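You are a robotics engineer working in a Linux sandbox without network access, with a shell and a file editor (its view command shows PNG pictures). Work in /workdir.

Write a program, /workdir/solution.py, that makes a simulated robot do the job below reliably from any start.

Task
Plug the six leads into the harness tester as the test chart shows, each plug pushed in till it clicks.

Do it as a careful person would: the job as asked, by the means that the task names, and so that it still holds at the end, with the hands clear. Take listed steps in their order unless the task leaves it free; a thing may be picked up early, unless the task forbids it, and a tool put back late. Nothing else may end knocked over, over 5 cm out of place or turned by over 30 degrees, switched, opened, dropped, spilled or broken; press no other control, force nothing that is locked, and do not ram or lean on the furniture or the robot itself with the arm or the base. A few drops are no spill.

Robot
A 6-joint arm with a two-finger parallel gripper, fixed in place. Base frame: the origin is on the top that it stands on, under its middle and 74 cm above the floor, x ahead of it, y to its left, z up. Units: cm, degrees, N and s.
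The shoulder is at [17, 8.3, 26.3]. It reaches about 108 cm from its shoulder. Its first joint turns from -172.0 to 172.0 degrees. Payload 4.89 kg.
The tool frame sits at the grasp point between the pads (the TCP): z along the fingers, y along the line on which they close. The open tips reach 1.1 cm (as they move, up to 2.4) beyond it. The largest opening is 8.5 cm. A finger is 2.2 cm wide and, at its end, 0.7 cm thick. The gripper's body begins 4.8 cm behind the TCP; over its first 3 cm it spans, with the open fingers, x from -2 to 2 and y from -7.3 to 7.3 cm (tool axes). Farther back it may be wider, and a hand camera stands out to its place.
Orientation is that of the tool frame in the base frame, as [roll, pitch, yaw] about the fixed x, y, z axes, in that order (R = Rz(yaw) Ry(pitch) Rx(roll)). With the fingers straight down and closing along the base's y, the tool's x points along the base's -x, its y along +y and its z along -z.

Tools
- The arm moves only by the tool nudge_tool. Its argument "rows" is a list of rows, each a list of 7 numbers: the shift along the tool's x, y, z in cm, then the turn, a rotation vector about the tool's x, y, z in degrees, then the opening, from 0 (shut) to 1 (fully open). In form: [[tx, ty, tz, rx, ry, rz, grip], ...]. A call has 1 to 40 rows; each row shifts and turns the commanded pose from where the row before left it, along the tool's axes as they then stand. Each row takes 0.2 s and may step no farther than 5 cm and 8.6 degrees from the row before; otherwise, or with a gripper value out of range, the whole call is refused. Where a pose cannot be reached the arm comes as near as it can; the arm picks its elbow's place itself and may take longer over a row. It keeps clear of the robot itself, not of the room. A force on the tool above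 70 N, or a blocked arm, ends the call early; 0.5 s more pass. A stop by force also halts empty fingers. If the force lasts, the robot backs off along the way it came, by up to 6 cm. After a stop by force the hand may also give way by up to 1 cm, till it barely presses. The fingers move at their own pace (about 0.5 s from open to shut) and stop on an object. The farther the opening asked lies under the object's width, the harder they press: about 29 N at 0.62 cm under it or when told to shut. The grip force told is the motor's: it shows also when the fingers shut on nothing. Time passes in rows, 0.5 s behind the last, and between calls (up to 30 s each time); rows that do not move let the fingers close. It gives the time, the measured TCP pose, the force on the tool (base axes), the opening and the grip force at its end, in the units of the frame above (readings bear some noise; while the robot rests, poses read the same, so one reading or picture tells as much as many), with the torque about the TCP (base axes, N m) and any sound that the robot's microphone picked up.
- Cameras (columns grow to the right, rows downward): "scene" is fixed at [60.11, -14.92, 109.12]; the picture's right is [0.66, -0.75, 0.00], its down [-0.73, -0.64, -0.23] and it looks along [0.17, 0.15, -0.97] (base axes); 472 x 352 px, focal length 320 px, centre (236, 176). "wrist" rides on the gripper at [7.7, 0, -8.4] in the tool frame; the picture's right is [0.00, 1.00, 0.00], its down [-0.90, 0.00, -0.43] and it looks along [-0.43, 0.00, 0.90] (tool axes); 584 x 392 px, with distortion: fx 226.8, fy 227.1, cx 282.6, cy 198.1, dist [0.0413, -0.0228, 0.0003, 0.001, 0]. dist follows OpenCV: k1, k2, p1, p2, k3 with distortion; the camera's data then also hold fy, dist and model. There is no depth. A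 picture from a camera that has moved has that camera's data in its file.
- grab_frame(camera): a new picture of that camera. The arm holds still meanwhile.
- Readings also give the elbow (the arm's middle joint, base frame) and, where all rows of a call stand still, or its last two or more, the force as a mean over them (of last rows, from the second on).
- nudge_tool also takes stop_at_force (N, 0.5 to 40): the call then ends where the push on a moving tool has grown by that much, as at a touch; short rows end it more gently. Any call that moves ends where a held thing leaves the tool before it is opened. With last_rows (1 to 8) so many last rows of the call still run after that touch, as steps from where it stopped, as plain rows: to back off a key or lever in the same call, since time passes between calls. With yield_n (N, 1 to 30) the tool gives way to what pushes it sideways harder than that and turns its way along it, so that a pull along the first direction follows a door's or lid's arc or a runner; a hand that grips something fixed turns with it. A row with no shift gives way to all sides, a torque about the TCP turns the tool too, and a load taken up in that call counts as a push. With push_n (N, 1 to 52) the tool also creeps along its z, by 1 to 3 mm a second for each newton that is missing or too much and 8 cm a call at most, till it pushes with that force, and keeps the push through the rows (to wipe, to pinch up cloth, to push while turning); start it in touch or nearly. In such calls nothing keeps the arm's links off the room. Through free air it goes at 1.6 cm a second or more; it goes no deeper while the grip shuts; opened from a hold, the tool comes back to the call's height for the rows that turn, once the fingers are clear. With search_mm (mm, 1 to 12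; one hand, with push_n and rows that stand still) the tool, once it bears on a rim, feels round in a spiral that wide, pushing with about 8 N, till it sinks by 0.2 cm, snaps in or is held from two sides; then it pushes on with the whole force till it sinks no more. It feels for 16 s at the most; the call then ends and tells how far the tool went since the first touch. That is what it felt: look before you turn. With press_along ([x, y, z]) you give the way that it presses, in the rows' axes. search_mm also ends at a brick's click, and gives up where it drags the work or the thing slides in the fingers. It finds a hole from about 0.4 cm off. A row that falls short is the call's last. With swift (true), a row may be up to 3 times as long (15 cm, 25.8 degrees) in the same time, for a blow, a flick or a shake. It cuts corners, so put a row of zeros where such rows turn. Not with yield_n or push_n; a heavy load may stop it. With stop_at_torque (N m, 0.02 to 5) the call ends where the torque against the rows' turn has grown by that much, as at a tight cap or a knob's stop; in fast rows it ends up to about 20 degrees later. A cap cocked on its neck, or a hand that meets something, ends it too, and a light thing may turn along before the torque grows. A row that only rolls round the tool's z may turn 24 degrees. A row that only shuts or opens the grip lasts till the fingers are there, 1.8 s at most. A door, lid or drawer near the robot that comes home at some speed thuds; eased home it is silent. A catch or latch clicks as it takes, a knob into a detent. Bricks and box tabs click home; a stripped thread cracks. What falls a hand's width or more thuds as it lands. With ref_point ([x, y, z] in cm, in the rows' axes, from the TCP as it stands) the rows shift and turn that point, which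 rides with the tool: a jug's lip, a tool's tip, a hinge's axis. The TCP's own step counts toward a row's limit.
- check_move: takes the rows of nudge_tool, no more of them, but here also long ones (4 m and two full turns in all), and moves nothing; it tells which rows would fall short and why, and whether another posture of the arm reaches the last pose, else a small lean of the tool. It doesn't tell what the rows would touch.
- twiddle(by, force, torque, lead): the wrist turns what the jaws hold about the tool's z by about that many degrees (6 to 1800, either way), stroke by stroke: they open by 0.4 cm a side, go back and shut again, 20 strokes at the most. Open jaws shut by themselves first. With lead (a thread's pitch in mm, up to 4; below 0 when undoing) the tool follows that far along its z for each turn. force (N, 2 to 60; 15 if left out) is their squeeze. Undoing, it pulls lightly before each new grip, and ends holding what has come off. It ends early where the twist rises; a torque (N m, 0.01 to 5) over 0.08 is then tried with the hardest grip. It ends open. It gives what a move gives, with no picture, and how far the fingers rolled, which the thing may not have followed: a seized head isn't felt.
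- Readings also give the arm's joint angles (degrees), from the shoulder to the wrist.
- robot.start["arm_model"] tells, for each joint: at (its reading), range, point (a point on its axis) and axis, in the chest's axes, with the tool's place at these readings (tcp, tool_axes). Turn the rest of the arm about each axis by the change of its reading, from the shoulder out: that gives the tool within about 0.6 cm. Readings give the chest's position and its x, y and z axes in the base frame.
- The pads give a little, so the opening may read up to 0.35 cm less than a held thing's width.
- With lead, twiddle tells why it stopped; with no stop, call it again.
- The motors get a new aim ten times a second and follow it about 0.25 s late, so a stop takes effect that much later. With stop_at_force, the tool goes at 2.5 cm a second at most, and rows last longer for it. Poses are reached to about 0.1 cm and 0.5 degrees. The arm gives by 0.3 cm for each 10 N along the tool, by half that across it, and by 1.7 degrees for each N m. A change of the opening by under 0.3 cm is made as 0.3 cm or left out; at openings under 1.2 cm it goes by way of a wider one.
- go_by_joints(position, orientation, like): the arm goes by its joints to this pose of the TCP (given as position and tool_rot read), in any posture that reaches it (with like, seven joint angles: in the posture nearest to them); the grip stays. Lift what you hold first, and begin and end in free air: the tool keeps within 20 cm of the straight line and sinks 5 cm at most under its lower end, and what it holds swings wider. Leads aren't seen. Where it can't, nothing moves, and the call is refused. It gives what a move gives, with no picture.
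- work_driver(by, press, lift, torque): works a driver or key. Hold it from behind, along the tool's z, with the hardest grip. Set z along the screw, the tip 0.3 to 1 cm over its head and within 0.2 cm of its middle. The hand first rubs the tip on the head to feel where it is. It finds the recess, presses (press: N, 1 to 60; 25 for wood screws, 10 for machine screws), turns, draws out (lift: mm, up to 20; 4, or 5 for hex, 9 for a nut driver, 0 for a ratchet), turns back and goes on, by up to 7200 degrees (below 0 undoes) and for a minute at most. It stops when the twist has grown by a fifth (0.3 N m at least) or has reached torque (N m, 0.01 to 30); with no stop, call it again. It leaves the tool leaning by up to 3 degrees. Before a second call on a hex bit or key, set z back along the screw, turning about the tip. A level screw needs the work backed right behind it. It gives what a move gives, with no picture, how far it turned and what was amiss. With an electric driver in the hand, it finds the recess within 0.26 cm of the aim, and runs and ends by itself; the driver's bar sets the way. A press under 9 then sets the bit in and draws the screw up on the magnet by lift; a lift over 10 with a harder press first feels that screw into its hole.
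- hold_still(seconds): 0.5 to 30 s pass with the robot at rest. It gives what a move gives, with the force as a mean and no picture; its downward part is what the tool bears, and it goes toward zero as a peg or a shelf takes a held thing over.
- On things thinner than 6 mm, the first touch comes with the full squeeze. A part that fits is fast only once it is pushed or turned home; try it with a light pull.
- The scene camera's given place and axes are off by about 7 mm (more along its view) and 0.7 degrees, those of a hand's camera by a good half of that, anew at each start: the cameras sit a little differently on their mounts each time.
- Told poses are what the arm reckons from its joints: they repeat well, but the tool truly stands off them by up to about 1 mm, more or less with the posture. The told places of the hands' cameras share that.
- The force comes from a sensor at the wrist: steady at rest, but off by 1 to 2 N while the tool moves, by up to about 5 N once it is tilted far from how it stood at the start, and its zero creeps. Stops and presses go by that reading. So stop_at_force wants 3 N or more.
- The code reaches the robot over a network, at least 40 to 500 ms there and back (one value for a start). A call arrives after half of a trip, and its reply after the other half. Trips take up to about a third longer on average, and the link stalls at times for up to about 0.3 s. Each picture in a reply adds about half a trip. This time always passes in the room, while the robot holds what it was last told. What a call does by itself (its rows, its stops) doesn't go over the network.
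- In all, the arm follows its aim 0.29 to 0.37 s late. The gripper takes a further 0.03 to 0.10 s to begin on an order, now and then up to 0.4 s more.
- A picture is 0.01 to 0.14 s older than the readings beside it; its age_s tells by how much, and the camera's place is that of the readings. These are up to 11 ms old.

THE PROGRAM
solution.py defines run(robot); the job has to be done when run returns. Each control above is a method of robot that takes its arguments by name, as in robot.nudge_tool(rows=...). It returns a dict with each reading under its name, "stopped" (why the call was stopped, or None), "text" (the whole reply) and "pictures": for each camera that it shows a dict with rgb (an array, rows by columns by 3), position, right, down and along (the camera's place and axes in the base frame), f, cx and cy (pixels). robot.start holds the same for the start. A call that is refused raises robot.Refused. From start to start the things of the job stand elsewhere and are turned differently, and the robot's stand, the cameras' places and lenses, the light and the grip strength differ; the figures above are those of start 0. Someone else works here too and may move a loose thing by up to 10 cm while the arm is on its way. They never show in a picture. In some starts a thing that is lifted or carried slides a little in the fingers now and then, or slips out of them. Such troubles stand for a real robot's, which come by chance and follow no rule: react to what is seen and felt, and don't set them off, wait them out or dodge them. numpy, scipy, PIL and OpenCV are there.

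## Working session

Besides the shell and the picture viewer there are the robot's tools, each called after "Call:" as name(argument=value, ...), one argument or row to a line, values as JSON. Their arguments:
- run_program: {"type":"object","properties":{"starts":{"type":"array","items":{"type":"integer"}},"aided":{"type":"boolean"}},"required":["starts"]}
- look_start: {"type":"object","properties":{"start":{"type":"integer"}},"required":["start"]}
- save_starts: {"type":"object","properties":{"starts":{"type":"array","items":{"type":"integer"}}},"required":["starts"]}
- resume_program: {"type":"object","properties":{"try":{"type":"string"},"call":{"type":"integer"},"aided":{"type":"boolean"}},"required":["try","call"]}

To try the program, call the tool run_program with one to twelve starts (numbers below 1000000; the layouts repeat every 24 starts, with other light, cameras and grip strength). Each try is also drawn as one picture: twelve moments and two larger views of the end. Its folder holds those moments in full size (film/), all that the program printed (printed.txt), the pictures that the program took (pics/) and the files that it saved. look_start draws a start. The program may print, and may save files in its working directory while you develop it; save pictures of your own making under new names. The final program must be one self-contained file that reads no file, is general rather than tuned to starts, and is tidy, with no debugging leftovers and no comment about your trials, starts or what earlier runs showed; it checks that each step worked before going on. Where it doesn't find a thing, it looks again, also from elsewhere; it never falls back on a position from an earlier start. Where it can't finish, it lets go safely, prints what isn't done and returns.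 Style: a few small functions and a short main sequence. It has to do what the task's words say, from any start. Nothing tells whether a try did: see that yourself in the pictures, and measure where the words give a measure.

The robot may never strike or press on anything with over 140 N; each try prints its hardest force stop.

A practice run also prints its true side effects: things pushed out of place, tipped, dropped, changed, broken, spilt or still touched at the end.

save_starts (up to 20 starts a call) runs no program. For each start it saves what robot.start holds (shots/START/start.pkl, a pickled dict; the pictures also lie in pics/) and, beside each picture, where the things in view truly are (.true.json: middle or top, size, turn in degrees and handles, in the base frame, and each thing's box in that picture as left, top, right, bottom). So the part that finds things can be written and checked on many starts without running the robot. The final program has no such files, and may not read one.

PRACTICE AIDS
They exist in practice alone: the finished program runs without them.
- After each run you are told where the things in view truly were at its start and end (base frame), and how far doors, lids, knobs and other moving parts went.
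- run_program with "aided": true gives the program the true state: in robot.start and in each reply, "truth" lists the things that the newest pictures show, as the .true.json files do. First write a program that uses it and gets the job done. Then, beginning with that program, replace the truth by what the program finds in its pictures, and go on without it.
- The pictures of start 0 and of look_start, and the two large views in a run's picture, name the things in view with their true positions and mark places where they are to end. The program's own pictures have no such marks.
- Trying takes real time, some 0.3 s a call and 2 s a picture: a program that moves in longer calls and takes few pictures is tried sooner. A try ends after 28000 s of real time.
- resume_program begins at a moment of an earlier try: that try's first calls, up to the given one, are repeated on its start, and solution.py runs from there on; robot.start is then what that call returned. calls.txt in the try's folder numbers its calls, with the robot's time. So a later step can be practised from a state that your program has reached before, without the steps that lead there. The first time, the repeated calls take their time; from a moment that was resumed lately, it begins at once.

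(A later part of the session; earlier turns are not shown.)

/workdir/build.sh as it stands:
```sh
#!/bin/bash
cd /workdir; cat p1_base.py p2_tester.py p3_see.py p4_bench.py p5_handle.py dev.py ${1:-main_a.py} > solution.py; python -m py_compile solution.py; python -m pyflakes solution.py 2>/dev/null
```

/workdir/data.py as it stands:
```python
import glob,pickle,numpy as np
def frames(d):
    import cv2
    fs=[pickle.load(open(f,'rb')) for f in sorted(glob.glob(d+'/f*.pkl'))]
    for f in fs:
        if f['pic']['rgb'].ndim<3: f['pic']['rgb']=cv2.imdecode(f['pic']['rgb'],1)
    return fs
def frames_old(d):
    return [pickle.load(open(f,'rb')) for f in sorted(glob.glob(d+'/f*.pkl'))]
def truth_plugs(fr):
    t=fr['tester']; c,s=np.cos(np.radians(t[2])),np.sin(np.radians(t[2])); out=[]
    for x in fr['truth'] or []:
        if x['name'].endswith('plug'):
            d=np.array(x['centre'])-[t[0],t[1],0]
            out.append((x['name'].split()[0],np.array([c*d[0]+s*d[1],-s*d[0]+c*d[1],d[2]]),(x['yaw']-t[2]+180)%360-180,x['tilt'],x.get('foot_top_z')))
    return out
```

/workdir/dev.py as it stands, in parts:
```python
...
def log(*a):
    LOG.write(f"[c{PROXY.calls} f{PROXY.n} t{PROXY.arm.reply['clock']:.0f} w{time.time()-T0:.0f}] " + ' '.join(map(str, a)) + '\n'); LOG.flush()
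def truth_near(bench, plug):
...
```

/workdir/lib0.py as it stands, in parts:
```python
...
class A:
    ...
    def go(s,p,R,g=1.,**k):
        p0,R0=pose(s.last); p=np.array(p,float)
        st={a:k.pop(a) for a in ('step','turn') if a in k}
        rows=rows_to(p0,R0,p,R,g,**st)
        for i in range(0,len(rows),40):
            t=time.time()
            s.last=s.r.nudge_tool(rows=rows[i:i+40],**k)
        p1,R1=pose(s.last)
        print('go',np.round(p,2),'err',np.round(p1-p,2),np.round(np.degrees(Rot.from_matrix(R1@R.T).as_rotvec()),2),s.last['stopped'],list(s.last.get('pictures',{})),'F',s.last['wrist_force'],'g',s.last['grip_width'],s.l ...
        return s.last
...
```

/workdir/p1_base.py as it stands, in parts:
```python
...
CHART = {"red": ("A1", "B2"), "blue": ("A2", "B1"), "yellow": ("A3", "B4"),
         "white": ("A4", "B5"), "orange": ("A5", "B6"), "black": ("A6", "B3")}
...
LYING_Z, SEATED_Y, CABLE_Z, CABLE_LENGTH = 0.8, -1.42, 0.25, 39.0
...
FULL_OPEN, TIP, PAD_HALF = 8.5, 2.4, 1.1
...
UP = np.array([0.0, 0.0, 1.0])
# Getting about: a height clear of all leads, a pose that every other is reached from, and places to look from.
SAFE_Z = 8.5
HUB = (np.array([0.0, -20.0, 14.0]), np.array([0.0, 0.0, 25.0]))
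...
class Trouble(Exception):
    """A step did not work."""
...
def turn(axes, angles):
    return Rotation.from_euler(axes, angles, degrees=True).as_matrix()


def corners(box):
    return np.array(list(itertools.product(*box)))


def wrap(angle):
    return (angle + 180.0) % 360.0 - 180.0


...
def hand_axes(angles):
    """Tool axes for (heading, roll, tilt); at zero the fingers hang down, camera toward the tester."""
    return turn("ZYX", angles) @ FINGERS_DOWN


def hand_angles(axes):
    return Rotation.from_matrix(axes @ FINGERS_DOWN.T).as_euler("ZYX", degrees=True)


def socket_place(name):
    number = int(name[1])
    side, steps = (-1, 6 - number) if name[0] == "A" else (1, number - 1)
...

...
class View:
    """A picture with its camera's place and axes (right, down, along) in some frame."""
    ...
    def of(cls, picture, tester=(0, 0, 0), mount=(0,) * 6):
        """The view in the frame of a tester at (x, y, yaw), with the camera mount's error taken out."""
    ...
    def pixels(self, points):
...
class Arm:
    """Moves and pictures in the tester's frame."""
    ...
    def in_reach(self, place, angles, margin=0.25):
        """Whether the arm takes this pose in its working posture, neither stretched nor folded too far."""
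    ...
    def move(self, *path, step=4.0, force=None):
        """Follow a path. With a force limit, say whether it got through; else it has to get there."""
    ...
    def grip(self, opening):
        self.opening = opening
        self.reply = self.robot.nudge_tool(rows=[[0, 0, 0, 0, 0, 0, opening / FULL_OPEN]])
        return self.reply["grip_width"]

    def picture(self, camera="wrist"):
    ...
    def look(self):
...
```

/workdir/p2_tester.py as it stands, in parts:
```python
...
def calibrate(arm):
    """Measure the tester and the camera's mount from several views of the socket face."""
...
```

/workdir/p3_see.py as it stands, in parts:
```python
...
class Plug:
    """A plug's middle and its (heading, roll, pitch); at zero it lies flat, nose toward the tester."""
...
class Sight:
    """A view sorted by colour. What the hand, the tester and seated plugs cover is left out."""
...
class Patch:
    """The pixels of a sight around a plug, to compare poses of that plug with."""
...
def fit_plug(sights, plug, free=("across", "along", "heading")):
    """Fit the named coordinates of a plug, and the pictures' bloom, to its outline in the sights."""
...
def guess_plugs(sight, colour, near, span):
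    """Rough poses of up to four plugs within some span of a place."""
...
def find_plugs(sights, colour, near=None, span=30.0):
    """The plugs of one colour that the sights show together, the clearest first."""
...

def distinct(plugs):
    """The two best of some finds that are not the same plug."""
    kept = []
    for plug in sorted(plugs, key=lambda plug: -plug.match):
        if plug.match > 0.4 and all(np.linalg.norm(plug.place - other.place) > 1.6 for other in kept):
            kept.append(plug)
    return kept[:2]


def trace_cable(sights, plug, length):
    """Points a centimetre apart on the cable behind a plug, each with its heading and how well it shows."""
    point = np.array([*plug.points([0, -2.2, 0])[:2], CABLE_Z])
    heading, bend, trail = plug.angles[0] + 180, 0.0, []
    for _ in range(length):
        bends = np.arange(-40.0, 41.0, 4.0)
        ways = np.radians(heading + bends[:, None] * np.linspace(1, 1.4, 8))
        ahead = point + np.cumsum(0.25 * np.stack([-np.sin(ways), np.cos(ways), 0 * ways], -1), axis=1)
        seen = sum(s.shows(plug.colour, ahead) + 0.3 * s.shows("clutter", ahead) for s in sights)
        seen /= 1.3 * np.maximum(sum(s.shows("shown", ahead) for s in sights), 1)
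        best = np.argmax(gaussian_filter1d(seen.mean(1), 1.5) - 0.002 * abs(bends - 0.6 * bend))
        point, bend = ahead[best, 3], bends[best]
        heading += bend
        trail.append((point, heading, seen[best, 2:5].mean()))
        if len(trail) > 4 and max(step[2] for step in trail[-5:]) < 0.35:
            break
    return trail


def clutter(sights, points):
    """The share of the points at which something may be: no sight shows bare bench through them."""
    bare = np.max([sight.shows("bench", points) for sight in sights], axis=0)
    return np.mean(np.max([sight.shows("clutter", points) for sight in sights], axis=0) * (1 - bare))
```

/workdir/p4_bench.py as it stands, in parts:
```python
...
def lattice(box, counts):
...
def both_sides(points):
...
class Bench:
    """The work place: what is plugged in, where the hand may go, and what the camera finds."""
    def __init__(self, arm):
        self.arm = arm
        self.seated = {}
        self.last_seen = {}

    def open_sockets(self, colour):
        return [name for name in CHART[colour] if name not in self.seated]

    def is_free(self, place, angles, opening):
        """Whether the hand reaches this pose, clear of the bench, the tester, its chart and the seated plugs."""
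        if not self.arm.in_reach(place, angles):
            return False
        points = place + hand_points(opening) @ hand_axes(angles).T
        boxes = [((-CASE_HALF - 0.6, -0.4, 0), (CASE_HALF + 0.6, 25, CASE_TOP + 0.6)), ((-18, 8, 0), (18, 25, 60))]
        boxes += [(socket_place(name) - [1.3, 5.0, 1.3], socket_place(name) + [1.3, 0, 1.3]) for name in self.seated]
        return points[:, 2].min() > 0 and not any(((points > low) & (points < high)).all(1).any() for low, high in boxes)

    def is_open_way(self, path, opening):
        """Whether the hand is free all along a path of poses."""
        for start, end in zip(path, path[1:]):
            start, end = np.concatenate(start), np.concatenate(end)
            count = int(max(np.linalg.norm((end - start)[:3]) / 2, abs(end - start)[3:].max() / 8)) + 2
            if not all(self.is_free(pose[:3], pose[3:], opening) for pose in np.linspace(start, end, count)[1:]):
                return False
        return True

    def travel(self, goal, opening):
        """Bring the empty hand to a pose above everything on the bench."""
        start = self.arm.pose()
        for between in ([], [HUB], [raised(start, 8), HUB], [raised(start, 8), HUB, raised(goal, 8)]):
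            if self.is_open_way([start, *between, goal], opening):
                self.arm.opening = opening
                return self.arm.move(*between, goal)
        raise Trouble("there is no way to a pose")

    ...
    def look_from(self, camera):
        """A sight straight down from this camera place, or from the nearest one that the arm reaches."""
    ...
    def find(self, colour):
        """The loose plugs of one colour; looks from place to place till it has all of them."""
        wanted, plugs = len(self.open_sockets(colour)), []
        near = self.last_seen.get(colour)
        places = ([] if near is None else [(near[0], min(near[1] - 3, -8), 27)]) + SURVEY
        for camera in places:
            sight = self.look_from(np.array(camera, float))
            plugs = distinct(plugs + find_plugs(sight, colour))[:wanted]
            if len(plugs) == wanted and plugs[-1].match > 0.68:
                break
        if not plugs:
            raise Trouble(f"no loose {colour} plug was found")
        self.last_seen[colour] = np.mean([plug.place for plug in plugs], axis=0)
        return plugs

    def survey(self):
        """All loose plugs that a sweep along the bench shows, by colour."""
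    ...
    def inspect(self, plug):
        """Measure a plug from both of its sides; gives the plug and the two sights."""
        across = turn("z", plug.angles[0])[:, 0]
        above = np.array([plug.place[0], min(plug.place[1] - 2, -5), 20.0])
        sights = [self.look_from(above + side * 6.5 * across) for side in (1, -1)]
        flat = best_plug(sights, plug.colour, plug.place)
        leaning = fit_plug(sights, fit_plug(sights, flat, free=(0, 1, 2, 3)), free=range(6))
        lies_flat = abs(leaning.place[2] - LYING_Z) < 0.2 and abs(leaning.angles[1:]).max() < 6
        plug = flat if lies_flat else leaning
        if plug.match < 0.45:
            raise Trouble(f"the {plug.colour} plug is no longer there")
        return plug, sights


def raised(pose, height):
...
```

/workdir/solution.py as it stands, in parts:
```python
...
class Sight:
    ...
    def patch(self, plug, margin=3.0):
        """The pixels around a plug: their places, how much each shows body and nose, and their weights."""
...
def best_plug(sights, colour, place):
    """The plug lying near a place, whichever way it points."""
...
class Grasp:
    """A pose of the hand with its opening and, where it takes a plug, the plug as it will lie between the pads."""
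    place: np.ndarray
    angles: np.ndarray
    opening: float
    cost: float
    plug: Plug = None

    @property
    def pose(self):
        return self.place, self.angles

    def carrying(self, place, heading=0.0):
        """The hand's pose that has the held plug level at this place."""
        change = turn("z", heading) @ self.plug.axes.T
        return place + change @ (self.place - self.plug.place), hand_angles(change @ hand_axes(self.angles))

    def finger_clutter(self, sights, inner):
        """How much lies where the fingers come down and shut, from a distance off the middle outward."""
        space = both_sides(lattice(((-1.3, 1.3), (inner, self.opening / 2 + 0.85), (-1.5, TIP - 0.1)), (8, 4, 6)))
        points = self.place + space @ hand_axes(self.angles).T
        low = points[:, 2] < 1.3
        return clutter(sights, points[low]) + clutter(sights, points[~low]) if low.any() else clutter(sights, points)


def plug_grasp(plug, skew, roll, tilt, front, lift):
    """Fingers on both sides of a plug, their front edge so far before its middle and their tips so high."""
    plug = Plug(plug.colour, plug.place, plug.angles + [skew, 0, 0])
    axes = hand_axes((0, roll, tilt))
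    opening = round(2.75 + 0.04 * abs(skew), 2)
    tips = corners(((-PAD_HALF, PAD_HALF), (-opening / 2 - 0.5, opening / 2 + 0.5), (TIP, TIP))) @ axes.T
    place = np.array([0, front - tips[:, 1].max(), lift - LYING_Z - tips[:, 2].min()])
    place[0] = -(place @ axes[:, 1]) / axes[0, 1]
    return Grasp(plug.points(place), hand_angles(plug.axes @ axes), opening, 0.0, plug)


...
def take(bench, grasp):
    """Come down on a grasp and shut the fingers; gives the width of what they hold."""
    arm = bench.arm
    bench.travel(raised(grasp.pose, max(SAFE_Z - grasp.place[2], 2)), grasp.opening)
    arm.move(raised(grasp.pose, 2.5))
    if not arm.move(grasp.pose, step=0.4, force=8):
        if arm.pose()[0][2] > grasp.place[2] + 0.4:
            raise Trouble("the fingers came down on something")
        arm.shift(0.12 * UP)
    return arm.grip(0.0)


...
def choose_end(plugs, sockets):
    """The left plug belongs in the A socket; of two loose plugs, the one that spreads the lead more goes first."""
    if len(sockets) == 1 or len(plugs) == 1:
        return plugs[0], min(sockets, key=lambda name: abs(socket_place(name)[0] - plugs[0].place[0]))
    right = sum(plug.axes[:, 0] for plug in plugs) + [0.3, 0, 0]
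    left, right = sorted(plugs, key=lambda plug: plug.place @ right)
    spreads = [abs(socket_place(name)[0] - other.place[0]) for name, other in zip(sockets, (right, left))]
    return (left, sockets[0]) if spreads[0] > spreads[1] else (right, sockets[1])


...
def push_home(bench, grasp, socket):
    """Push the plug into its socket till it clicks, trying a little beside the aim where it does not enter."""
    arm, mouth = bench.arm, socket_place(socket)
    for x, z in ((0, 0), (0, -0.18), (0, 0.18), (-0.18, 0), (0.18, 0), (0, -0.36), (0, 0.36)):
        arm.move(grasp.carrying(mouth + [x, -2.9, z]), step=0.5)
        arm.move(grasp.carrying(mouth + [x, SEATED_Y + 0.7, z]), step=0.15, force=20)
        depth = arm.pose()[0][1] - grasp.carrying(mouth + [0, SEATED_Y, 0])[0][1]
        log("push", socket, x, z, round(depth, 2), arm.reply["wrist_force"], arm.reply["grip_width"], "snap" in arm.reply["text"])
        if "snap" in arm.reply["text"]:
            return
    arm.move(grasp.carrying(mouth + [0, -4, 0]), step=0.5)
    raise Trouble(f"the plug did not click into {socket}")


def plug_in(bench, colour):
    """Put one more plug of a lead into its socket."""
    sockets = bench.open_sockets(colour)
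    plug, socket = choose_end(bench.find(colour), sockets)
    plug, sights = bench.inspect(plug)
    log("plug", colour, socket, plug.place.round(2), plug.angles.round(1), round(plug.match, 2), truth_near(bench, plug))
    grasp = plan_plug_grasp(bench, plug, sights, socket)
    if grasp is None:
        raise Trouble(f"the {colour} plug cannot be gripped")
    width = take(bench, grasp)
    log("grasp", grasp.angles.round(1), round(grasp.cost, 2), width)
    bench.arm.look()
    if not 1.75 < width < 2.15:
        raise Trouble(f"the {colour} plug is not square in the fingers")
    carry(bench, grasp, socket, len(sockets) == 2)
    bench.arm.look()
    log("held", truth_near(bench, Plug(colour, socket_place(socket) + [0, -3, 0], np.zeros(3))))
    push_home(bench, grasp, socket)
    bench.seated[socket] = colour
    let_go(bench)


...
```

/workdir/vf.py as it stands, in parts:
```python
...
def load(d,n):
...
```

View /workdir/tmp/a.png

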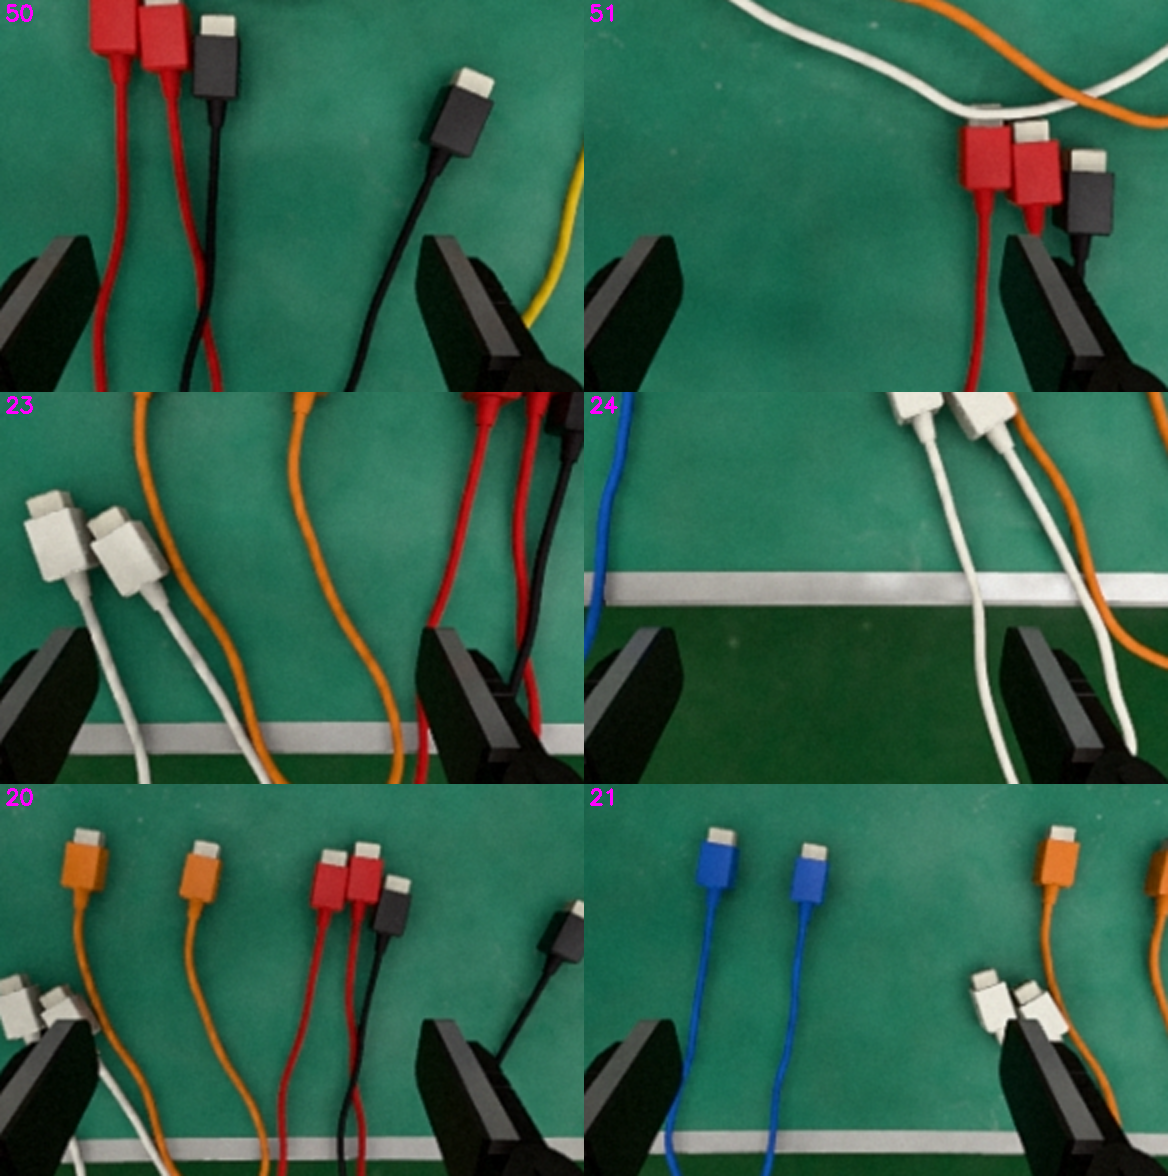

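```bash
cd /workdir; python - <<'E'
s=open('p3_see.py').read()
a=s.index("def distinct(plugs)")
s=s[:a]+'''def measure_plug(sights, plug):
    """A plug from close sights: lying flat, or raised and leaning where that fits clearly better."""
    guesses = [(guess, sight.view.place) for sight in sights for guess in guess_plugs(sight, plug.colour, plug.place, 2.2)]
    flats = distinct([fit_plug(sights, guess) for guess in [plug] + [guess for guess, _ in guesses]])
    flats = sorted(flats, key=lambda flat: np.linalg.norm(flat.place - plug.place) - 3 * flat.match)[:1]
    if not flats or flats[0].match < 0.6:
        patches = [Patch(sight, plug) for sight in sights]
        lifted = [Plug(plug.colour, guess.place + rise * (eye - guess.place) / (eye[2] - LYING_Z), guess.angles)
                  for guess, eye in guesses for rise in np.arange(0, 4.1, 0.5)]
        start = max(lifted + flats, key=lambda guess: sum(patch.match(guess, 0) for patch in patches), default=plug)
    else:
        start = flats[0]
    leaning = fit_plug(sights, start, ("across", "along", "up", "heading", "roll", "pitch"))
    leaning.angles[1] *= abs(leaning.angles[1]) > 15
    is_raised = leaning.place[2] > LYING_Z + 0.2 or abs(leaning.angles[1:]).max() > 7
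    return leaning if not flats or is_raised and leaning.match > flats[0].match + 0.02 else flats[0]


'''+s[a:]
a=s.index("def clutter(sights")
s=s[:a]+'''def clutter(sights, points, but=None):
    """The share of the points at which something may be, other than the lead of one colour."""
    bare = np.max([s.shows("bench", points) + (s.shows(but, points) if but else 0) for s in sights], axis=0)
    return np.mean(np.max([s.shows("clutter", points) for s in sights], axis=0) * np.clip(1 - bare, 0, 1))


def lying_on(sights, plug):
    """The colours of the leads that cross over a plug or the near half of its cable."""
    line = np.array([plug.points([0, y, 0.8]) for y in (1.0, -1.0)] + [step[0] for step in trace_cable(sights, plug, 20)])
    points = np.concatenate([np.linspace(*pair, 8) for pair in zip(line, line[1:])])
    nearest = np.argmax([s.shows("shown", points) / np.linalg.norm(points - s.view.place, axis=1) for s in sights], axis=0)
    shows = {colour: np.choose(nearest, [s.shows(colour, points) for s in sights]) for colour in CHART}
    return {colour for colour in CHART if ((shows[colour] > 0.7) & (shows[plug.colour] < 0.2)).sum() > 1}


'''
open('p3_see.py','w').write(s)

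s=open('p4_bench.py').read()
s=s.replace("find_plugs(sight, colour)","find_plugs([sight], colour)")
a=s.index("        flat = best_plug("); b=s.index("        if plug.match < 0.45")
s=s[:a]+"        plug = measure_plug(sights, plug)\n"+s[b:]
s=s.replace("if plug.match < 0.45","if plug.match < 0.35")
open('p4_bench.py','w').write(s)
E
cat > p5_handle.py <<'E'
# ---------------------------------------------------------------- gripping

@dataclass
class Grasp:
    """A pose of the hand with its opening and, where it takes a plug, the plug as it will lie between the pads."""
    place: np.ndarray
    angles: np.ndarray
    opening: float
    plug: Plug = None
    cost: float = 0.0

    @property
    def pose(self):
        return self.place, self.angles

    def backed_off(self, height):
        """The pose on the way in, along the fingers, that is higher by so much."""
        along = hand_axes(self.angles)[:, 2]
        return self.place + height * along / along[2], self.angles

    def carrying(self, place):
        """The hand's pose that has the held plug at this place, level and pointing at the tester."""
        change = self.plug.axes.T
        return place + change @ (self.place - self.plug.place), hand_angles(change @ hand_axes(self.angles))

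    def finger_clutter(self, sights, inner):
        """How much lies where the fingers come down and shut, from a distance off the middle outward."""
        low, high = (self.place + both_sides(lattice(((-1.3, 1.3), (inner, self.opening / 2 + 0.85), depths), (9, 4, 5)))
                     @ hand_axes(self.angles).T for depths in ((1.2, TIP - 0.1), (-2.4, 0.6)))
        return clutter(sights, low) + 2 * clutter(sights, high)


def plug_grasp(plug, skew=0, roll=0, tilt=20, front=1.05, lift=0.2):
    """Fingers on both sides of a plug, their front edge so far before its middle and their tips so high."""
    plug = Plug(plug.colour, plug.place, plug.angles + [skew, 0, 0])
    axes = hand_axes((0, roll, tilt))
    opening = round(2.75 + 0.04 * abs(skew), 2)
    tips = corners(((-PAD_HALF, PAD_HALF), (-opening / 2 - 0.5, opening / 2 + 0.5), (TIP, TIP))) @ axes.T
    place = np.array([0, front - tips[:, 1].max(), lift - LYING_Z - tips[:, 2].min()])
    place[0] = -(place @ axes[:, 1]) / axes[0, 1]
    return Grasp(plug.points(place), hand_angles(plug.axes @ axes), opening, plug)


def way_to_socket(bench, grasp, socket):
    """The poses that lift a plug and bring it before its socket, or None where the arm cannot follow."""
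    mouth, start = socket_place(socket), grasp.plug.place
    first = len(bench.open_sockets(grasp.plug.colour)) == 2
    height = 7.0 if first else 8.0
    for inward, lane in ((0, -16), (2, -14), (4, -10)) if first else ((1, -9), (3, -9)):
        way = [raised(grasp.pose, height - start[2]),
               grasp.carrying(np.array([mouth[0] - inward * np.sign(mouth[0]), lane, height])),
               grasp.carrying(mouth + [0, -5.5, 1.2])]
        if bench.is_open_way(way, 2.0, ignore_seated=True):
            return way
    return None


def plan_plug_grasp(bench, plug, sights, socket):
    """The best grasp in which a plug can go into its socket, or None. For a far socket the hand leans outward."""
    seat = socket_place(socket) + [0, SEATED_Y + 0.5, 0]
    for roll in (0, -9, 9):
        tilts = [tilt for tilt in ((12, 20, 30, 42) if roll == 0 else (10, 15))
                 if bench.arm.in_reach(*plug_grasp(plug, 0, roll, tilt).carrying(seat))]
        if tilts:
            break
    options = []
    for tilt, skew, front, lift in itertools.product(tilts, (0, -15, 15, -28, 28), (1.05, 0.5), (0.2, 0.5)):
        grasp = plug_grasp(plug, skew, roll, tilt, front, lift)
        grasp.cost = (0.002 * abs(tilt - 22) + 0.009 * abs(skew) + 0.1 * (1.05 - front) + 0.15 * (lift - 0.2)
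                      + 3 * grasp.finger_clutter(sights, 1.25 + 0.02 * abs(skew)))
        options.append(grasp)
    for grasp in sorted(options, key=lambda grasp: grasp.cost):
        if bench.can_take(grasp) and way_to_socket(bench, grasp, socket):
            return grasp
    return None


def cable_grasps(bench, plug, sights):
    """Pinches on the cable behind a plug, each with the point pinched; near the plug and with room come first."""
    options = []
    for step, (point, heading, seen) in enumerate(trace_cable(sights, plug, 18)):
        for side, skew, tilt in itertools.product((0, 180), (0, -25, 25), (5, 25, 45)) if seen > 0.6 else ():
            angles = np.array([wrap(heading + side + skew), 0.0, tilt])
            axes = hand_axes(angles)
            lowest = point * [1, 1, 0] + turn("z", angles[0]) @ [0, -PAD_HALF * (1 - tilt / 60), 0.06]
            grasp = Grasp(lowest - TIP * axes[:, 2] + PAD_HALF * axes[:, 0], angles, 1.6 + 0.03 * abs(skew))
            if bench.is_free(*grasp.pose, grasp.opening):
                grasp.cost = (0.025 * abs(step - 1.5) + 0.003 * tilt + 0.005 * abs(skew) + 0.0005 * abs(angles[0])
                              + 4 * grasp.finger_clutter(sights, 0.5 + 0.02 * abs(skew)) + bench.chance.uniform(0, 0.1))
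                options.append((grasp, point))
    return sorted(options, key=lambda option: option[0].cost)


def take(bench, grasp):
    """Come down on a grasp and shut the fingers; gives the width of what they hold."""
    arm = bench.arm
    bench.travel(grasp.backed_off(APPROACH), grasp.opening)
    arm.move(grasp.backed_off(4.0))
    if not arm.move(grasp.pose, step=0.5, force=8):
        if arm.pose()[0][2] > grasp.place[2] + 0.4:
            raise Trouble("the fingers came down on something")
        arm.shift(0.12 * UP)
    return arm.grip(0.0)


def let_go(bench, opening=2.8):
    """Open the fingers a little and draw them out, up and away from the tester."""
    arm = bench.arm
    if arm.opening == 0:
        arm.grip(opening)
    place, angles = arm.pose()
    if place[2] < SAFE_Z:
        along = hand_axes(angles)[:, 2]
        out = place + 2.5 * along / along[2], angles
        ways = [out, raised(out, max(SAFE_Z + 1 - out[0][2], 1))], [raised((place, angles), SAFE_Z + 1 - place[2])]
        arm.move(*ways[not arm.in_reach(*ways[0][-1])])


# ---------------------------------------------------------------- freeing a plug

def trailed(plug, pinch, shift):
    """Where a plug trails to when its cable is drawn from a pinch by some shift."""
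    place = plug.place * [1, 1, 0]
    rod = first = place - pinch * [1, 1, 0]
    for hand in np.linspace(pinch, pinch + shift, 12) * [1, 1, 0]:
        rod = (place - hand) * np.linalg.norm(first) / np.linalg.norm(place - hand)
        place = hand + rod
    swing = np.degrees(np.arctan2(np.cross(first, rod)[2], first @ rod))
    return Plug(plug.colour, place + LYING_Z * UP, np.array([wrap(plug.angles[0] + swing), 0, 0])), swing


def plan_pull(bench, plug, sights):
    """A pinch on a plug's cable and the path that draws the plug to a free spot, or None."""
    anchors = [socket_place(name) + [0, -4, 0] for name in CHART[plug.colour] if name in bench.seated]
    spot = lattice(((-2.8, 2.8), (-2.5, 2.5), (-0.3, 1.7)), (12, 11, 2))
    options = []
    for grasp, point in cable_grasps(bench, plug, sights)[:12]:
        for direction, distance in itertools.product(range(0, 360, 30), (5, 8, 12, 17)):
            shift = turn("z", direction) @ [0, distance, 0]
            rod = (point - plug.place) * [1, 1, 0]
            if shift @ rod < -0.25 * distance * np.linalg.norm(rod):
                continue
            end, swing = trailed(plug, point, shift)
            slack = all(np.linalg.norm(point + shift - anchor) + np.linalg.norm(rod) < CABLE_LENGTH - 2 for anchor in anchors)
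            if slack and -25 < end.place[1] < -7 and abs(end.place[0]) < 38:
                track = point + lattice(((-1.3, 1.3), (0, distance), (0.4, 2.4)), (3, 4 * distance, 2)) @ turn("z", direction).T
                cost = (grasp.cost + 0.5 * distance * clutter(sights, track, plug.colour) + 0.01 * distance
                        + 5 * clutter(sights, end.points(spot), plug.colour) + 0.002 * abs(end.angles[0])
                        + 0.015 * abs(end.place[1] + 18) + 0.5 * (np.linalg.norm(end.place - plug.place) < 4))
                path = [raised(grasp.pose, 0.7), (grasp.place + shift + 0.7 * UP, grasp.angles + [swing, 0, 0])]
                options.append((cost, grasp, path, end))
    for cost, grasp, path, end in sorted(options, key=lambda option: option[0]):
        if bench.can_take(plug_grasp(end)) and bench.can_take(grasp) and bench.is_open_way(path, grasp.opening):
            log("pull", plug.colour, round(cost, 2), round(grasp.cost, 2), grasp.place.round(1), grasp.angles.round(), "to", end.place.round(1), end.angles.round())
            return grasp, path, end
    return None


def pull_free(bench, plug, sights):
    """Draw an awkward plug by its cable to where it can be gripped; says whether a way was found."""
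    behind = plug.points([0, -8, 0])
    middle = np.array([0.85 * behind[0], (behind[1] - 20) / 2, 26.0])
    plan = plan_pull(bench, plug, sights + [bench.look_from(middle + [side, 0, 0]) for side in (-5, 5)])
    if plan is None:
        return False
    grasp, path, end = plan
    width = take(bench, grasp)
    log("pinch", width)
    if not 0.12 < width < 0.55:
        raise Trouble(f"the {plug.colour} cable was not pinched alone")
    bench.arm.move(*path, step=1.0, force=8)
    bench.arm.shift(-0.4 * UP, force=5)
    let_go(bench, 1.6)
    bench.last_seen[plug.colour] = end.place
    return True


# ---------------------------------------------------------------- plugging in

def held_plug(bench, grasp):
    """How the plug lies in the fingers: the pixels of its two ends, and how well it shows."""
    view = bench.arm.look()
    place, angles = bench.arm.pose()
    change = hand_axes(angles) @ hand_axes(grasp.angles).T
    plug = Plug(grasp.plug.colour, place + change @ (grasp.plug.place - grasp.place),
                Rotation.from_matrix(change @ grasp.plug.axes).as_euler("ZYX", degrees=True))
    window = np.zeros(view.picture["rgb"].shape[:2], np.uint8)
    for box in (((-0.8, 0.8), (-2.6, 1.6), (0.6, 0.8)), ((-1.6, 1.6), (1.5, 3.4), (0.6, 0.8))):
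        cv2.fillConvexPoly(window, cv2.convexHull(view.pixels(plug.points(corners(box))).round().astype(np.int32)), 1)
    sight = Sight(view, bench.arm.white, window == 0)
    fitted = fit_plug([sight], plug, ("along", "pitch"))
    ends = [[0, 2.25, 0.5], [0, -1.2, 0.8]]
    return view.pixels(fitted.points(ends))[:, 1] - view.pixels(plug.points(ends))[:, 1], fitted.match


def push_home(bench, grasp, socket):
    """Push the plug into its socket till it clicks, trying a little beside the aim where it does not enter."""
    arm, mouth = bench.arm, socket_place(socket)
    for x, z in ((0, 0), (0, 0.25), (0, -0.25), (-0.2, 0), (0.2, 0)):
        arm.move(grasp.carrying(mouth + [x, -2.9, z]), step=0.5, force=12)
        arm.move(grasp.carrying(mouth + [x, SEATED_Y + 0.8, z]), step=0.15, force=22)
        log("push", socket, x, z, round(arm.pose()[0][1] - grasp.carrying(mouth + [0, SEATED_Y, 0])[0][1], 2), arm.reply["wrist_force"], arm.reply["grip_width"], "snap" in arm.reply["text"])
        if "snap" in arm.reply["text"]:
            return
    raise Trouble(f"the plug did not click into {socket}")


def put_back(bench, grasp):
    """Lay a plug that is still held down again where it was taken."""
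    arm = bench.arm
    place, angles = arm.pose()
    if arm.reply["grip_width"] > 1:
        away = (place + [0, -3, 0], angles) if place[1] > -7 else (place, angles)
        over = raised(grasp.pose, 7.0 - grasp.plug.place[2])
        if arm.move(away, raised(away, 2), over, step=1.0, force=10):
            arm.move(raised(grasp.pose, 0.2), step=0.5, force=6)


def insert(bench, grasp, socket):
    """Take a plug, carry it to its socket and push it home."""
    arm, colour = bench.arm, grasp.plug.colour
    way = way_to_socket(bench, grasp, socket)
    width = take(bench, grasp)
    ends, match = held_plug(bench, grasp)
    log("grasp", grasp.angles.round(1), grasp.opening, round(grasp.cost, 2), width, ends.round(1), round(match, 2))
    rolled = abs(grasp.carrying(UP)[1][1]) > 4
    if not (1.94 < width < 2.12 if rolled else 1.8 < width < 1.97):
        raise Trouble(f"the {colour} plug is not square in the fingers")
    try:
        if not arm.move(*way, step=1.0, force=10):
            raise Trouble(f"the {colour} lead was caught or dropped on the way")
        later, match = held_plug(bench, grasp)
        log("held", (later - ends).round(1), round(match, 2), arm.reply["grip_width"], truth_near(bench, Plug(colour, socket_place(socket) + [0, -5.5, 1.2], np.zeros(3))))
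        push_home(bench, grasp, socket)
    except Trouble:
        put_back(bench, grasp)
        raise
    bench.seated[socket] = colour
    let_go(bench)


def choose_end(plugs, sockets):
    """The left plug belongs in the A socket; of two loose plugs, the one that spreads the lead more goes first."""
    if len(sockets) == 1 or len(plugs) == 1:
        return plugs[0], min(sockets, key=lambda name: abs(socket_place(name)[0] - plugs[0].place[0]))
    right = sum(plug.axes[:, 0] for plug in plugs) + [0.3, 0, 0]
    left, right = sorted(plugs, key=lambda plug: plug.place @ right)
    spreads = [abs(socket_place(name)[0] - other.place[0]) for name, other in zip(sockets, (right, left))]
    return (left, sockets[0]) if spreads[0] > spreads[1] else (right, sockets[1])


def plug_in(bench, colour, tries=6):
    """Get one more plug of a lead into its socket, freeing it first where it is awkward; says whether it went."""
    pulls = misses = 0
    for _ in range(tries):
        try:
            plug, socket = choose_end(bench.find(colour), bench.open_sockets(colour))
            plug, sights = bench.inspect(plug)
            grasp = plan_plug_grasp(bench, plug, sights, socket)
            log("plug", colour, socket, plug.place.round(2), plug.angles.round(1), round(plug.match, 2), grasp and round(grasp.cost, 2), truth_near(bench, plug))
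            awkward = grasp is None or grasp.cost > 0.5 + 0.4 * pulls or misses > 1
            if awkward and pull_free(bench, plug, sights):
                pulls, misses = pulls + 1, 0
            elif grasp is None:
                raise Trouble(f"the {colour} plug cannot be gripped")
            else:
                insert(bench, grasp, socket)
                return True
        except Trouble as trouble:
            log("TROUBLE", trouble)
            misses += 1
            let_go(bench)
    return False


def hides(colour, plug):
    """How much a lead, once it hangs between its sockets, would be in the way of a loose plug."""
    left, right = (socket_place(name)[0] for name in CHART[colour])
    x = np.linspace(left, right, 41)
    y = -4 - 0.43 * np.sqrt(CABLE_LENGTH ** 2 - (right - left) ** 2) * (1 - abs(np.linspace(-1, 1, 41)) ** 1.5)
    inside = left < plug.place[0] < right and plug.place[1] > np.interp(plug.place[0], x, y)
    return max(np.clip(1.6 - np.hypot(x - plug.place[0], y - plug.place[1]).min() / 3, 0, 1), 0.8 * inside)


def plan_order(bench):
    """The leads in the order that takes the upper ones first and hangs the fewest over loose plugs."""
    found, sights = bench.survey()
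    above = {colour: set().union(*(lying_on(sights, plug) for plug in plugs)) for colour, plugs in found.items()}
    cost = {(early, late): 1.5 * (late in above[early]) + sum(hides(early, plug) for plug in found[late])
            for early in found for late in found}
    for colour, plugs in found.items():
        log(colour, [(p.place[:2].round(1).tolist(), round(p.angles[0]), round(float(p.match), 2)) for p in plugs], "under", above[colour])
    return min(itertools.permutations(found), key=lambda order: sum(cost[pair] for pair in itertools.combinations(order, 2)))


E
python - <<'E'
s=open('/workdir/p4_bench.py').read()
s=s.replace("def is_free(self, place, angles, opening):","def is_free(self, place, angles, opening, ignore_seated=False):")
s=s.replace("socket_place(name) + [1.3, 0, 1.3]) for name in self.seated]","socket_place(name) + [1.3, 0, 1.3])\n                  for name in self.seated if not ignore_seated]")
s=s.replace("def is_open_way(self, path, opening):","def is_open_way(self, path, opening, ignore_seated=False):")
s=s.replace("self.is_free(pose[:3], pose[3:], opening) for pose in np.linspace(start, end, count)[1:])","self.is_free(*np.split(pose, 2), opening, ignore_seated) for pose in np.linspace(start, end, count)[1:])")
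s=s.replace('''    def travel(self, goal, opening):''','''    def can_take(self, grasp):
        over = grasp.backed_off(APPROACH)
        return self.is_free(*over, grasp.opening) and self.is_open_way([over, grasp.pose], grasp.opening)

    def travel(self, goal, opening):''')
s=s.replace("        self.last_seen = {}\n","        self.last_seen = {}\n        self.chance = np.random.default_rng(0)\n")
open('/workdir/p4_bench.py','w').write(s)
s=open('/workdir/p1_base.py').read()
s=s.replace("SAFE_Z = 8.5","SAFE_Z, APPROACH = 8.5, 6.5")
open('/workdir/p1_base.py','w').write(s)
E
cat > main_a.py <<'E'
def run(robot):
    arm = Arm(robot)
    calibrate(arm)
    bench = Bench(arm)
    for _ in range(2):
        if len(bench.seated) < 12:
            order = plan_order(bench)
            log(order)
            for colour in order:
                while bench.open_sockets(colour) and plug_in(bench, colour):
                    pass
    log("SEATED", len(bench.seated), bench.seated)
    bench.look_from(np.array([0, -12, 30.0]))
E
./build.sh
cat > tm.py <<'E'
import sys,time,glob
exec(open('p1_base.py').read()+open('p2_tester.py').read()+open('p3_see.py').read())
np.set_printoptions(suppress=True)
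from data import *
d='runs/012_start0'
fs=frames(d); T,M,W,H=pickle.load(open(d+'/calib.pkl','rb'))
for n,c,p in ((24,'white',(-11.8,-24.7,32)),(28,'white',(11.9,-6,-8)),(38,'orange',(-6.7,-12,24)),(43,'orange',(0,-18.7,59)),(51,'red',(3.6,-15.7,0)),(60,'red',(4.4,-15.6,0)),(64,'black',(9.1,-17.6,-8)),(69,'black',(14,-22.3,-76)),(74,'black',(14,-3.9,-28)),(79,'yellow',(25.7,-12.9,-13)),(84,'yellow',(11,-20.8,-80)),(94,'blue',(-21.9,-18.6,80))):
    ss=[Sight(View.of(f['pic'],T,M),W,H,f['seated']) for f in fs[n-2:n]]
    t0=time.time(); pl=measure_plug(ss,Plug(c,np.array([p[0]+.3,p[1]-.2,.8]),np.array([p[2]+8.,0,0])))
    tr=[t for t in truth_plugs(fs[n-1]) if t[0]==c]; t=min(tr,key=lambda t:np.linalg.norm(t[1]-pl.place)) if tr else None
    l=fit_plug(ss,pl,("across", "along", "up", "heading", "roll", "pitch"))
    print(n,c,pl.place.round(2),pl.angles.round(1),round(pl.match,2),'| lean',l.place[2].round(2),l.angles.round(1),round(l.match,2),'| true',t and (t[1].round(2),round(t[2]),t[3]),round(time.time()-t0,1))
ss=[Sight(View.of(f['pic'],T,M),W,H,f['seated']) for f in fs[7:10]]
for c in CHART:
    ps=distinct(sum((find_plugs([s],c) for s in ss),[])); print(c,[lying_on(ss,p) for p in ps])
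E
OMP_NUM_THREADS=1 python tm.py
```

```text
24 white [-11.82 -24.72   0.8 ] [32.  0.  0.] 0.81 | lean 0.85 [32.4  2.8 -0.4] 0.81 | true (array([-11.88, -24.65,   0.8 ]), 31, 90) 2.3
28 white [11.94 -6.08  0.8 ] [-8.3  0.   0. ] 0.91 | lean 0.94 [-8.4  0.6 -0.6] 0.94 | true (array([11.81, -6.03,  0.8 ]), -8, 90) 2.6
38 orange [ -6.74 -12.08   0.8 ] [24.6  0.   0. ] 0.84 | lean 0.91 [24.6 -1.1 -1.2] 0.84 | true (array([ -6.78, -12.05,   0.8 ]), 25, 90) 0.7
43 orange [  0.09 -18.69   1.02] [59. -0. -5.] 0.85 | lean 1.03 [59.  -0.7 -5.2] 0.85 | true (array([  0.02, -18.64,   0.9 ]), 59, 86) 1.0
51 red [  3.61 -15.73   0.8 ] [-1.4  0.   0. ] 0.75 | lean 1.06 [-4.1 -2.  -0.1] 0.76 | true (array([  3.42, -15.64,   0.8 ]), 0, 90) 2.7
60 red [  4.49 -15.62   1.17] [-7. -0.  7.] 0.76 | lean 1.31 [-7.4  2.1  9.7] 0.72 | true (array([  4.12, -15.54,   0.8 ]), -1, 90) 2.9
64 black [  9.15 -17.63   0.8 ] [-8.  0.  0.] 0.78 | lean 0.93 [-7.6  5.2  5.1] 0.8 | true None 1.0
69 black [ 13.94 -22.26   0.8 ] [-75.5   0.    0. ] 0.82 | lean 0.99 [-75.6   2.5   1.9] 0.86 | true None 0.5
74 black [14.1  -3.85  1.26] [-29.6  -0.  -14.7] 0.83 | lean 1.25 [-29.8   0.8 -15. ] 0.83 | true None 0.9
79 yellow [ 25.73 -12.82   0.8 ] [-12.8   0.    0. ] 0.89 | lean 0.91 [-13.1  -4.9   1.2] 0.91 | true (array([ 25.62, -12.73,   0.8 ]), -12, 90) 1.1
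84 yellow [ 11.06 -20.79   0.8 ] [-79.7   0.    0. ] 0.9 | lean 0.88 [-79.8  -0.2   0.5] 0.9 | true (array([ 11.02, -20.73,   0.8 ]), -80, 90) 0.8
94 blue [-21.86 -18.65   0.8 ] [80.  0.  0.] 0.88 | lean 0.96 [80.1  0.3  1.6] 0.89 | true (array([-21.98, -18.55,   0.8 ]), 80, 90) 0.6
red [{'black'}, set()]
blue [set(), set()]
yellow [set(), set()]
white [set(), set()]
orange [set(), set()]
black [set(), {'red'}]
```

```bash
cd /workdir; python - <<'E'
s=open('p3_see.py').read()
s=s.replace('''        if len(trail) > 4 and max(step[2] for step in trail[-5:]) < 0.35:
            break
    return trail
''','''        if len(trail) > 4 and max(step[2] for step in trail[-5:]) < 0.35:
            break
    while trail and trail[-1][2] < 0.6:
        trail.pop()
    return trail
''')
open('p3_see.py','w').write(s)
E
OMP_NUM_THREADS=1 python tm.py | tail -6; ./build.sh
```

```text
red [{'black'}, set()]
blue [set(), set()]
yellow [set(), set()]
white [set(), set()]
orange [set(), set()]
black [set(), {'red'}]
```

Call:
run_program(
  starts=[10,19,8],
  aided=true,
)

```text
start 10: the program ran to its end; ended at 1752 s after 980 calls; force stops 0; side effects: none; picture: runs/013_start10/film.png
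truly, at the start (base frame, cm): red lead middle [74.7, 4.6, 0.4]; red plug middle [77.8, 16.6, 0.8], turned -26.0 degrees; red plug middle [82.7, 14.1, 0.8], turned -28.0 degrees; blue lead middle [44.6, 2.7, 0.3]; blue plug middle [42.6, 15.0, 0.8], turned -4.0 degrees; blue plug middle [48.2, 14.6, 0.8], turned -4.0 degrees; yellow lead middle [102.3, -2.5, 0.3]; yellow plug middle [104.0, 9.8, 0.8], turned -21.0 degrees; yellow plug middle [109.2, 7.8, 0.8], turned -21.0 degrees; white lead middle [58.7, -4.3, 0.3]; white plug middle [53.3, 6.8, 0.8], turned 13.0 degrees; white plug middle [58.7, 8.1, 0.8], turned 13.0 degrees; orange lead middle [76.6, -4.4, 0.4]; orange plug middle [70.1, 6.5, 0.8], turned 21.0 degrees; orange plug middle [72.8, 6.5, 1.2], turned 36.0 degrees; black lead middle [92.1, -2.8, 0.3]
truly, at the end (base frame, cm): red lead middle [63.4, 3.7, 1.2]; red plug middle [51.7, 17.8, 4.5], turned 5.0 degrees; red plug middle [82.4, 4.2, 0.8], turned -68.0 degrees; blue lead middle [66.9, 7.7, 2.9]; blue plug middle [55.7, 18.1, 4.6], turned 0.0 degrees; blue plug middle [79.5, 18.1, 4.6], turned 0.0 degrees; yellow lead middle [76.2, 10.1, 2.1]; yellow plug middle [59.9, 18.1, 4.6], turned 0.0 degrees; yellow plug middle [92.1, 18.1, 4.6], turned 0.0 degrees; white lead middle [80.2, 10.8, 3.7]; white plug middle [96.3, 18.0, 4.5], turned -1.0 degrees; white plug middle [64.1, 18.1, 4.7], turned 0.0 degrees; orange lead middle [77.1, 8.6, 3.1]; orange plug middle [80.5, 17.0, 1.3], turned 121.0 degrees; orange plug middle [68.3, 18.1, 4.6], turned 0.0 degrees; black lead middle [71.3, 5.5, 1.2]

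start 19: the program ran to its end; ended at 974 s after 465 calls; force stops 0; side effects: none; picture: runs/013_start19/film.png
truly, at the start (base frame, cm): red lead middle [30.4, 59.6, 0.3]; red plug middle [18.9, 55.0, 0.8], turned 99.0 degrees; red plug middle [18.0, 60.5, 0.8], turned 99.0 degrees; blue lead middle [41.7, 16.7, 0.4]; blue plug middle [29.4, 17.7, 0.8], turned 72.0 degrees; blue plug middle [31.0, 23.1, 0.9], turned 72.0 degrees; yellow lead middle [34.8, 88.2, 0.3]; yellow plug middle [24.4, 81.4, 0.8], turned 110.0 degrees; yellow plug middle [22.5, 86.7, 0.8], turned 110.0 degrees; white lead middle [29.9, 23.0, 0.3]; white plug middle [17.6, 21.7, 0.8], turned 83.0 degrees; white plug middle [18.3, 27.2, 0.8], turned 83.0 degrees; orange lead middle [40.0, 47.7, 0.3]; orange plug middle [27.9, 45.1, 0.8], turned 89.0 degrees; orange plug middle [28.0, 50.7, 0.8], turned 89.0 degrees; black lead middle [34.0, 67.7, 0.3]
truly, at the end (base frame, cm): red lead middle [24.9, 42.8, 2.3]; red plug middle [16.9, 26.5, 4.6], turned 91.0 degrees; red plug middle [16.9, 58.7, 4.6], turned 90.0 degrees; blue lead middle [27.2, 42.6, 2.4]; blue plug middle [16.9, 30.7, 4.7], turned 90.0 degrees; blue plug middle [16.9, 54.5, 4.6], turned 90.0 degrees; yellow lead middle [25.1, 51.4, 2.9]; yellow plug middle [16.9, 34.9, 4.6], turned 90.0 degrees; yellow plug middle [16.9, 67.1, 4.6], turned 90.0 degrees; white lead middle [25.4, 55.3, 3.7]; white plug middle [16.9, 39.1, 4.6], turned 90.0 degrees; white plug middle [16.9, 71.3, 4.6], turned 90.0 degrees; orange lead middle [24.2, 59.0, 3.3]; orange plug middle [16.9, 43.3, 4.6], turned 90.0 degrees; orange plug middle [16.9, 75.5, 4.6], turned 90.0 degrees; black lead middle [29.1,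 61.3, 2.2]

start 8: the program ran to its end; ended at 1573 s after 802 calls; force stops 0; side effects: none; picture: runs/013_start8/film.png
truly, at the start (base frame, cm): red lead middle [51.8, -3.5, 0.4]; red plug middle [46.1, -14.5, 0.8], turned 139.0 degrees; red plug middle [41.9, -10.9, 0.8], turned 139.0 degrees; blue lead middle [73.7, -41.4, 0.3]; blue plug middle [70.6, -53.4, 0.8], turned 152.0 degrees; blue plug middle [65.6, -50.8, 0.8], turned 152.0 degrees; yellow lead middle [41.2, 20.7, 0.3]; yellow plug middle [36.9, 9.1, 0.8], turned 146.0 degrees; yellow plug middle [32.2, 12.2, 0.8], turned 146.0 degrees; white lead middle [74.4, -12.7, 0.4]; white plug middle [71.9, -24.8, 0.8], turned 155.0 degrees; white plug middle [66.8, -22.5, 0.9], turned 157.0 degrees; orange lead middle [62.7, -18.9, 0.3]; orange plug middle [52.6, -26.2, 0.8], turned 113.0 degrees; orange plug middle [50.4, -21.1, 0.8], turned 113.0 degrees; black lead middle [51.4, 1.1, 0.4]
truly, at the end (base frame, cm): red lead middle [58.6, -22.6, 3.1]; red plug middle [63.9, -39.9, 4.6], turned 138.0 degrees; red plug middle [41.2, -17.3, 4.6], turned 132.0 degrees; blue lead middle [62.8, -22.0, 2.9]; blue plug middle [61.0, -36.9, 4.7], turned 138.0 degrees; blue plug middle [46.4, -18.1, 1.1], turned 104.0 degrees; yellow lead middle [52.3, -17.0, 2.4]; yellow plug middle [58.0, -34.1, 4.6], turned 135.0 degrees; yellow plug middle [35.2, -11.4, 4.6], turned 135.0 degrees; white lead middle [49.4, -14.0, 2.6]; white plug middle [55.0, -31.1, 4.6], turned 136.0 degrees; white plug middle [32.2, -8.4, 4.6], turned 135.0 degrees; orange lead middle [46.4, -11.1, 2.2]; orange plug middle [52.0, -28.2, 4.6], turned 136.0 degrees; orange plug middle [29.3, -5.4, 4.6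], turned 135.0 degrees; black lead middle [67.7, -13.0, 1.5]
```

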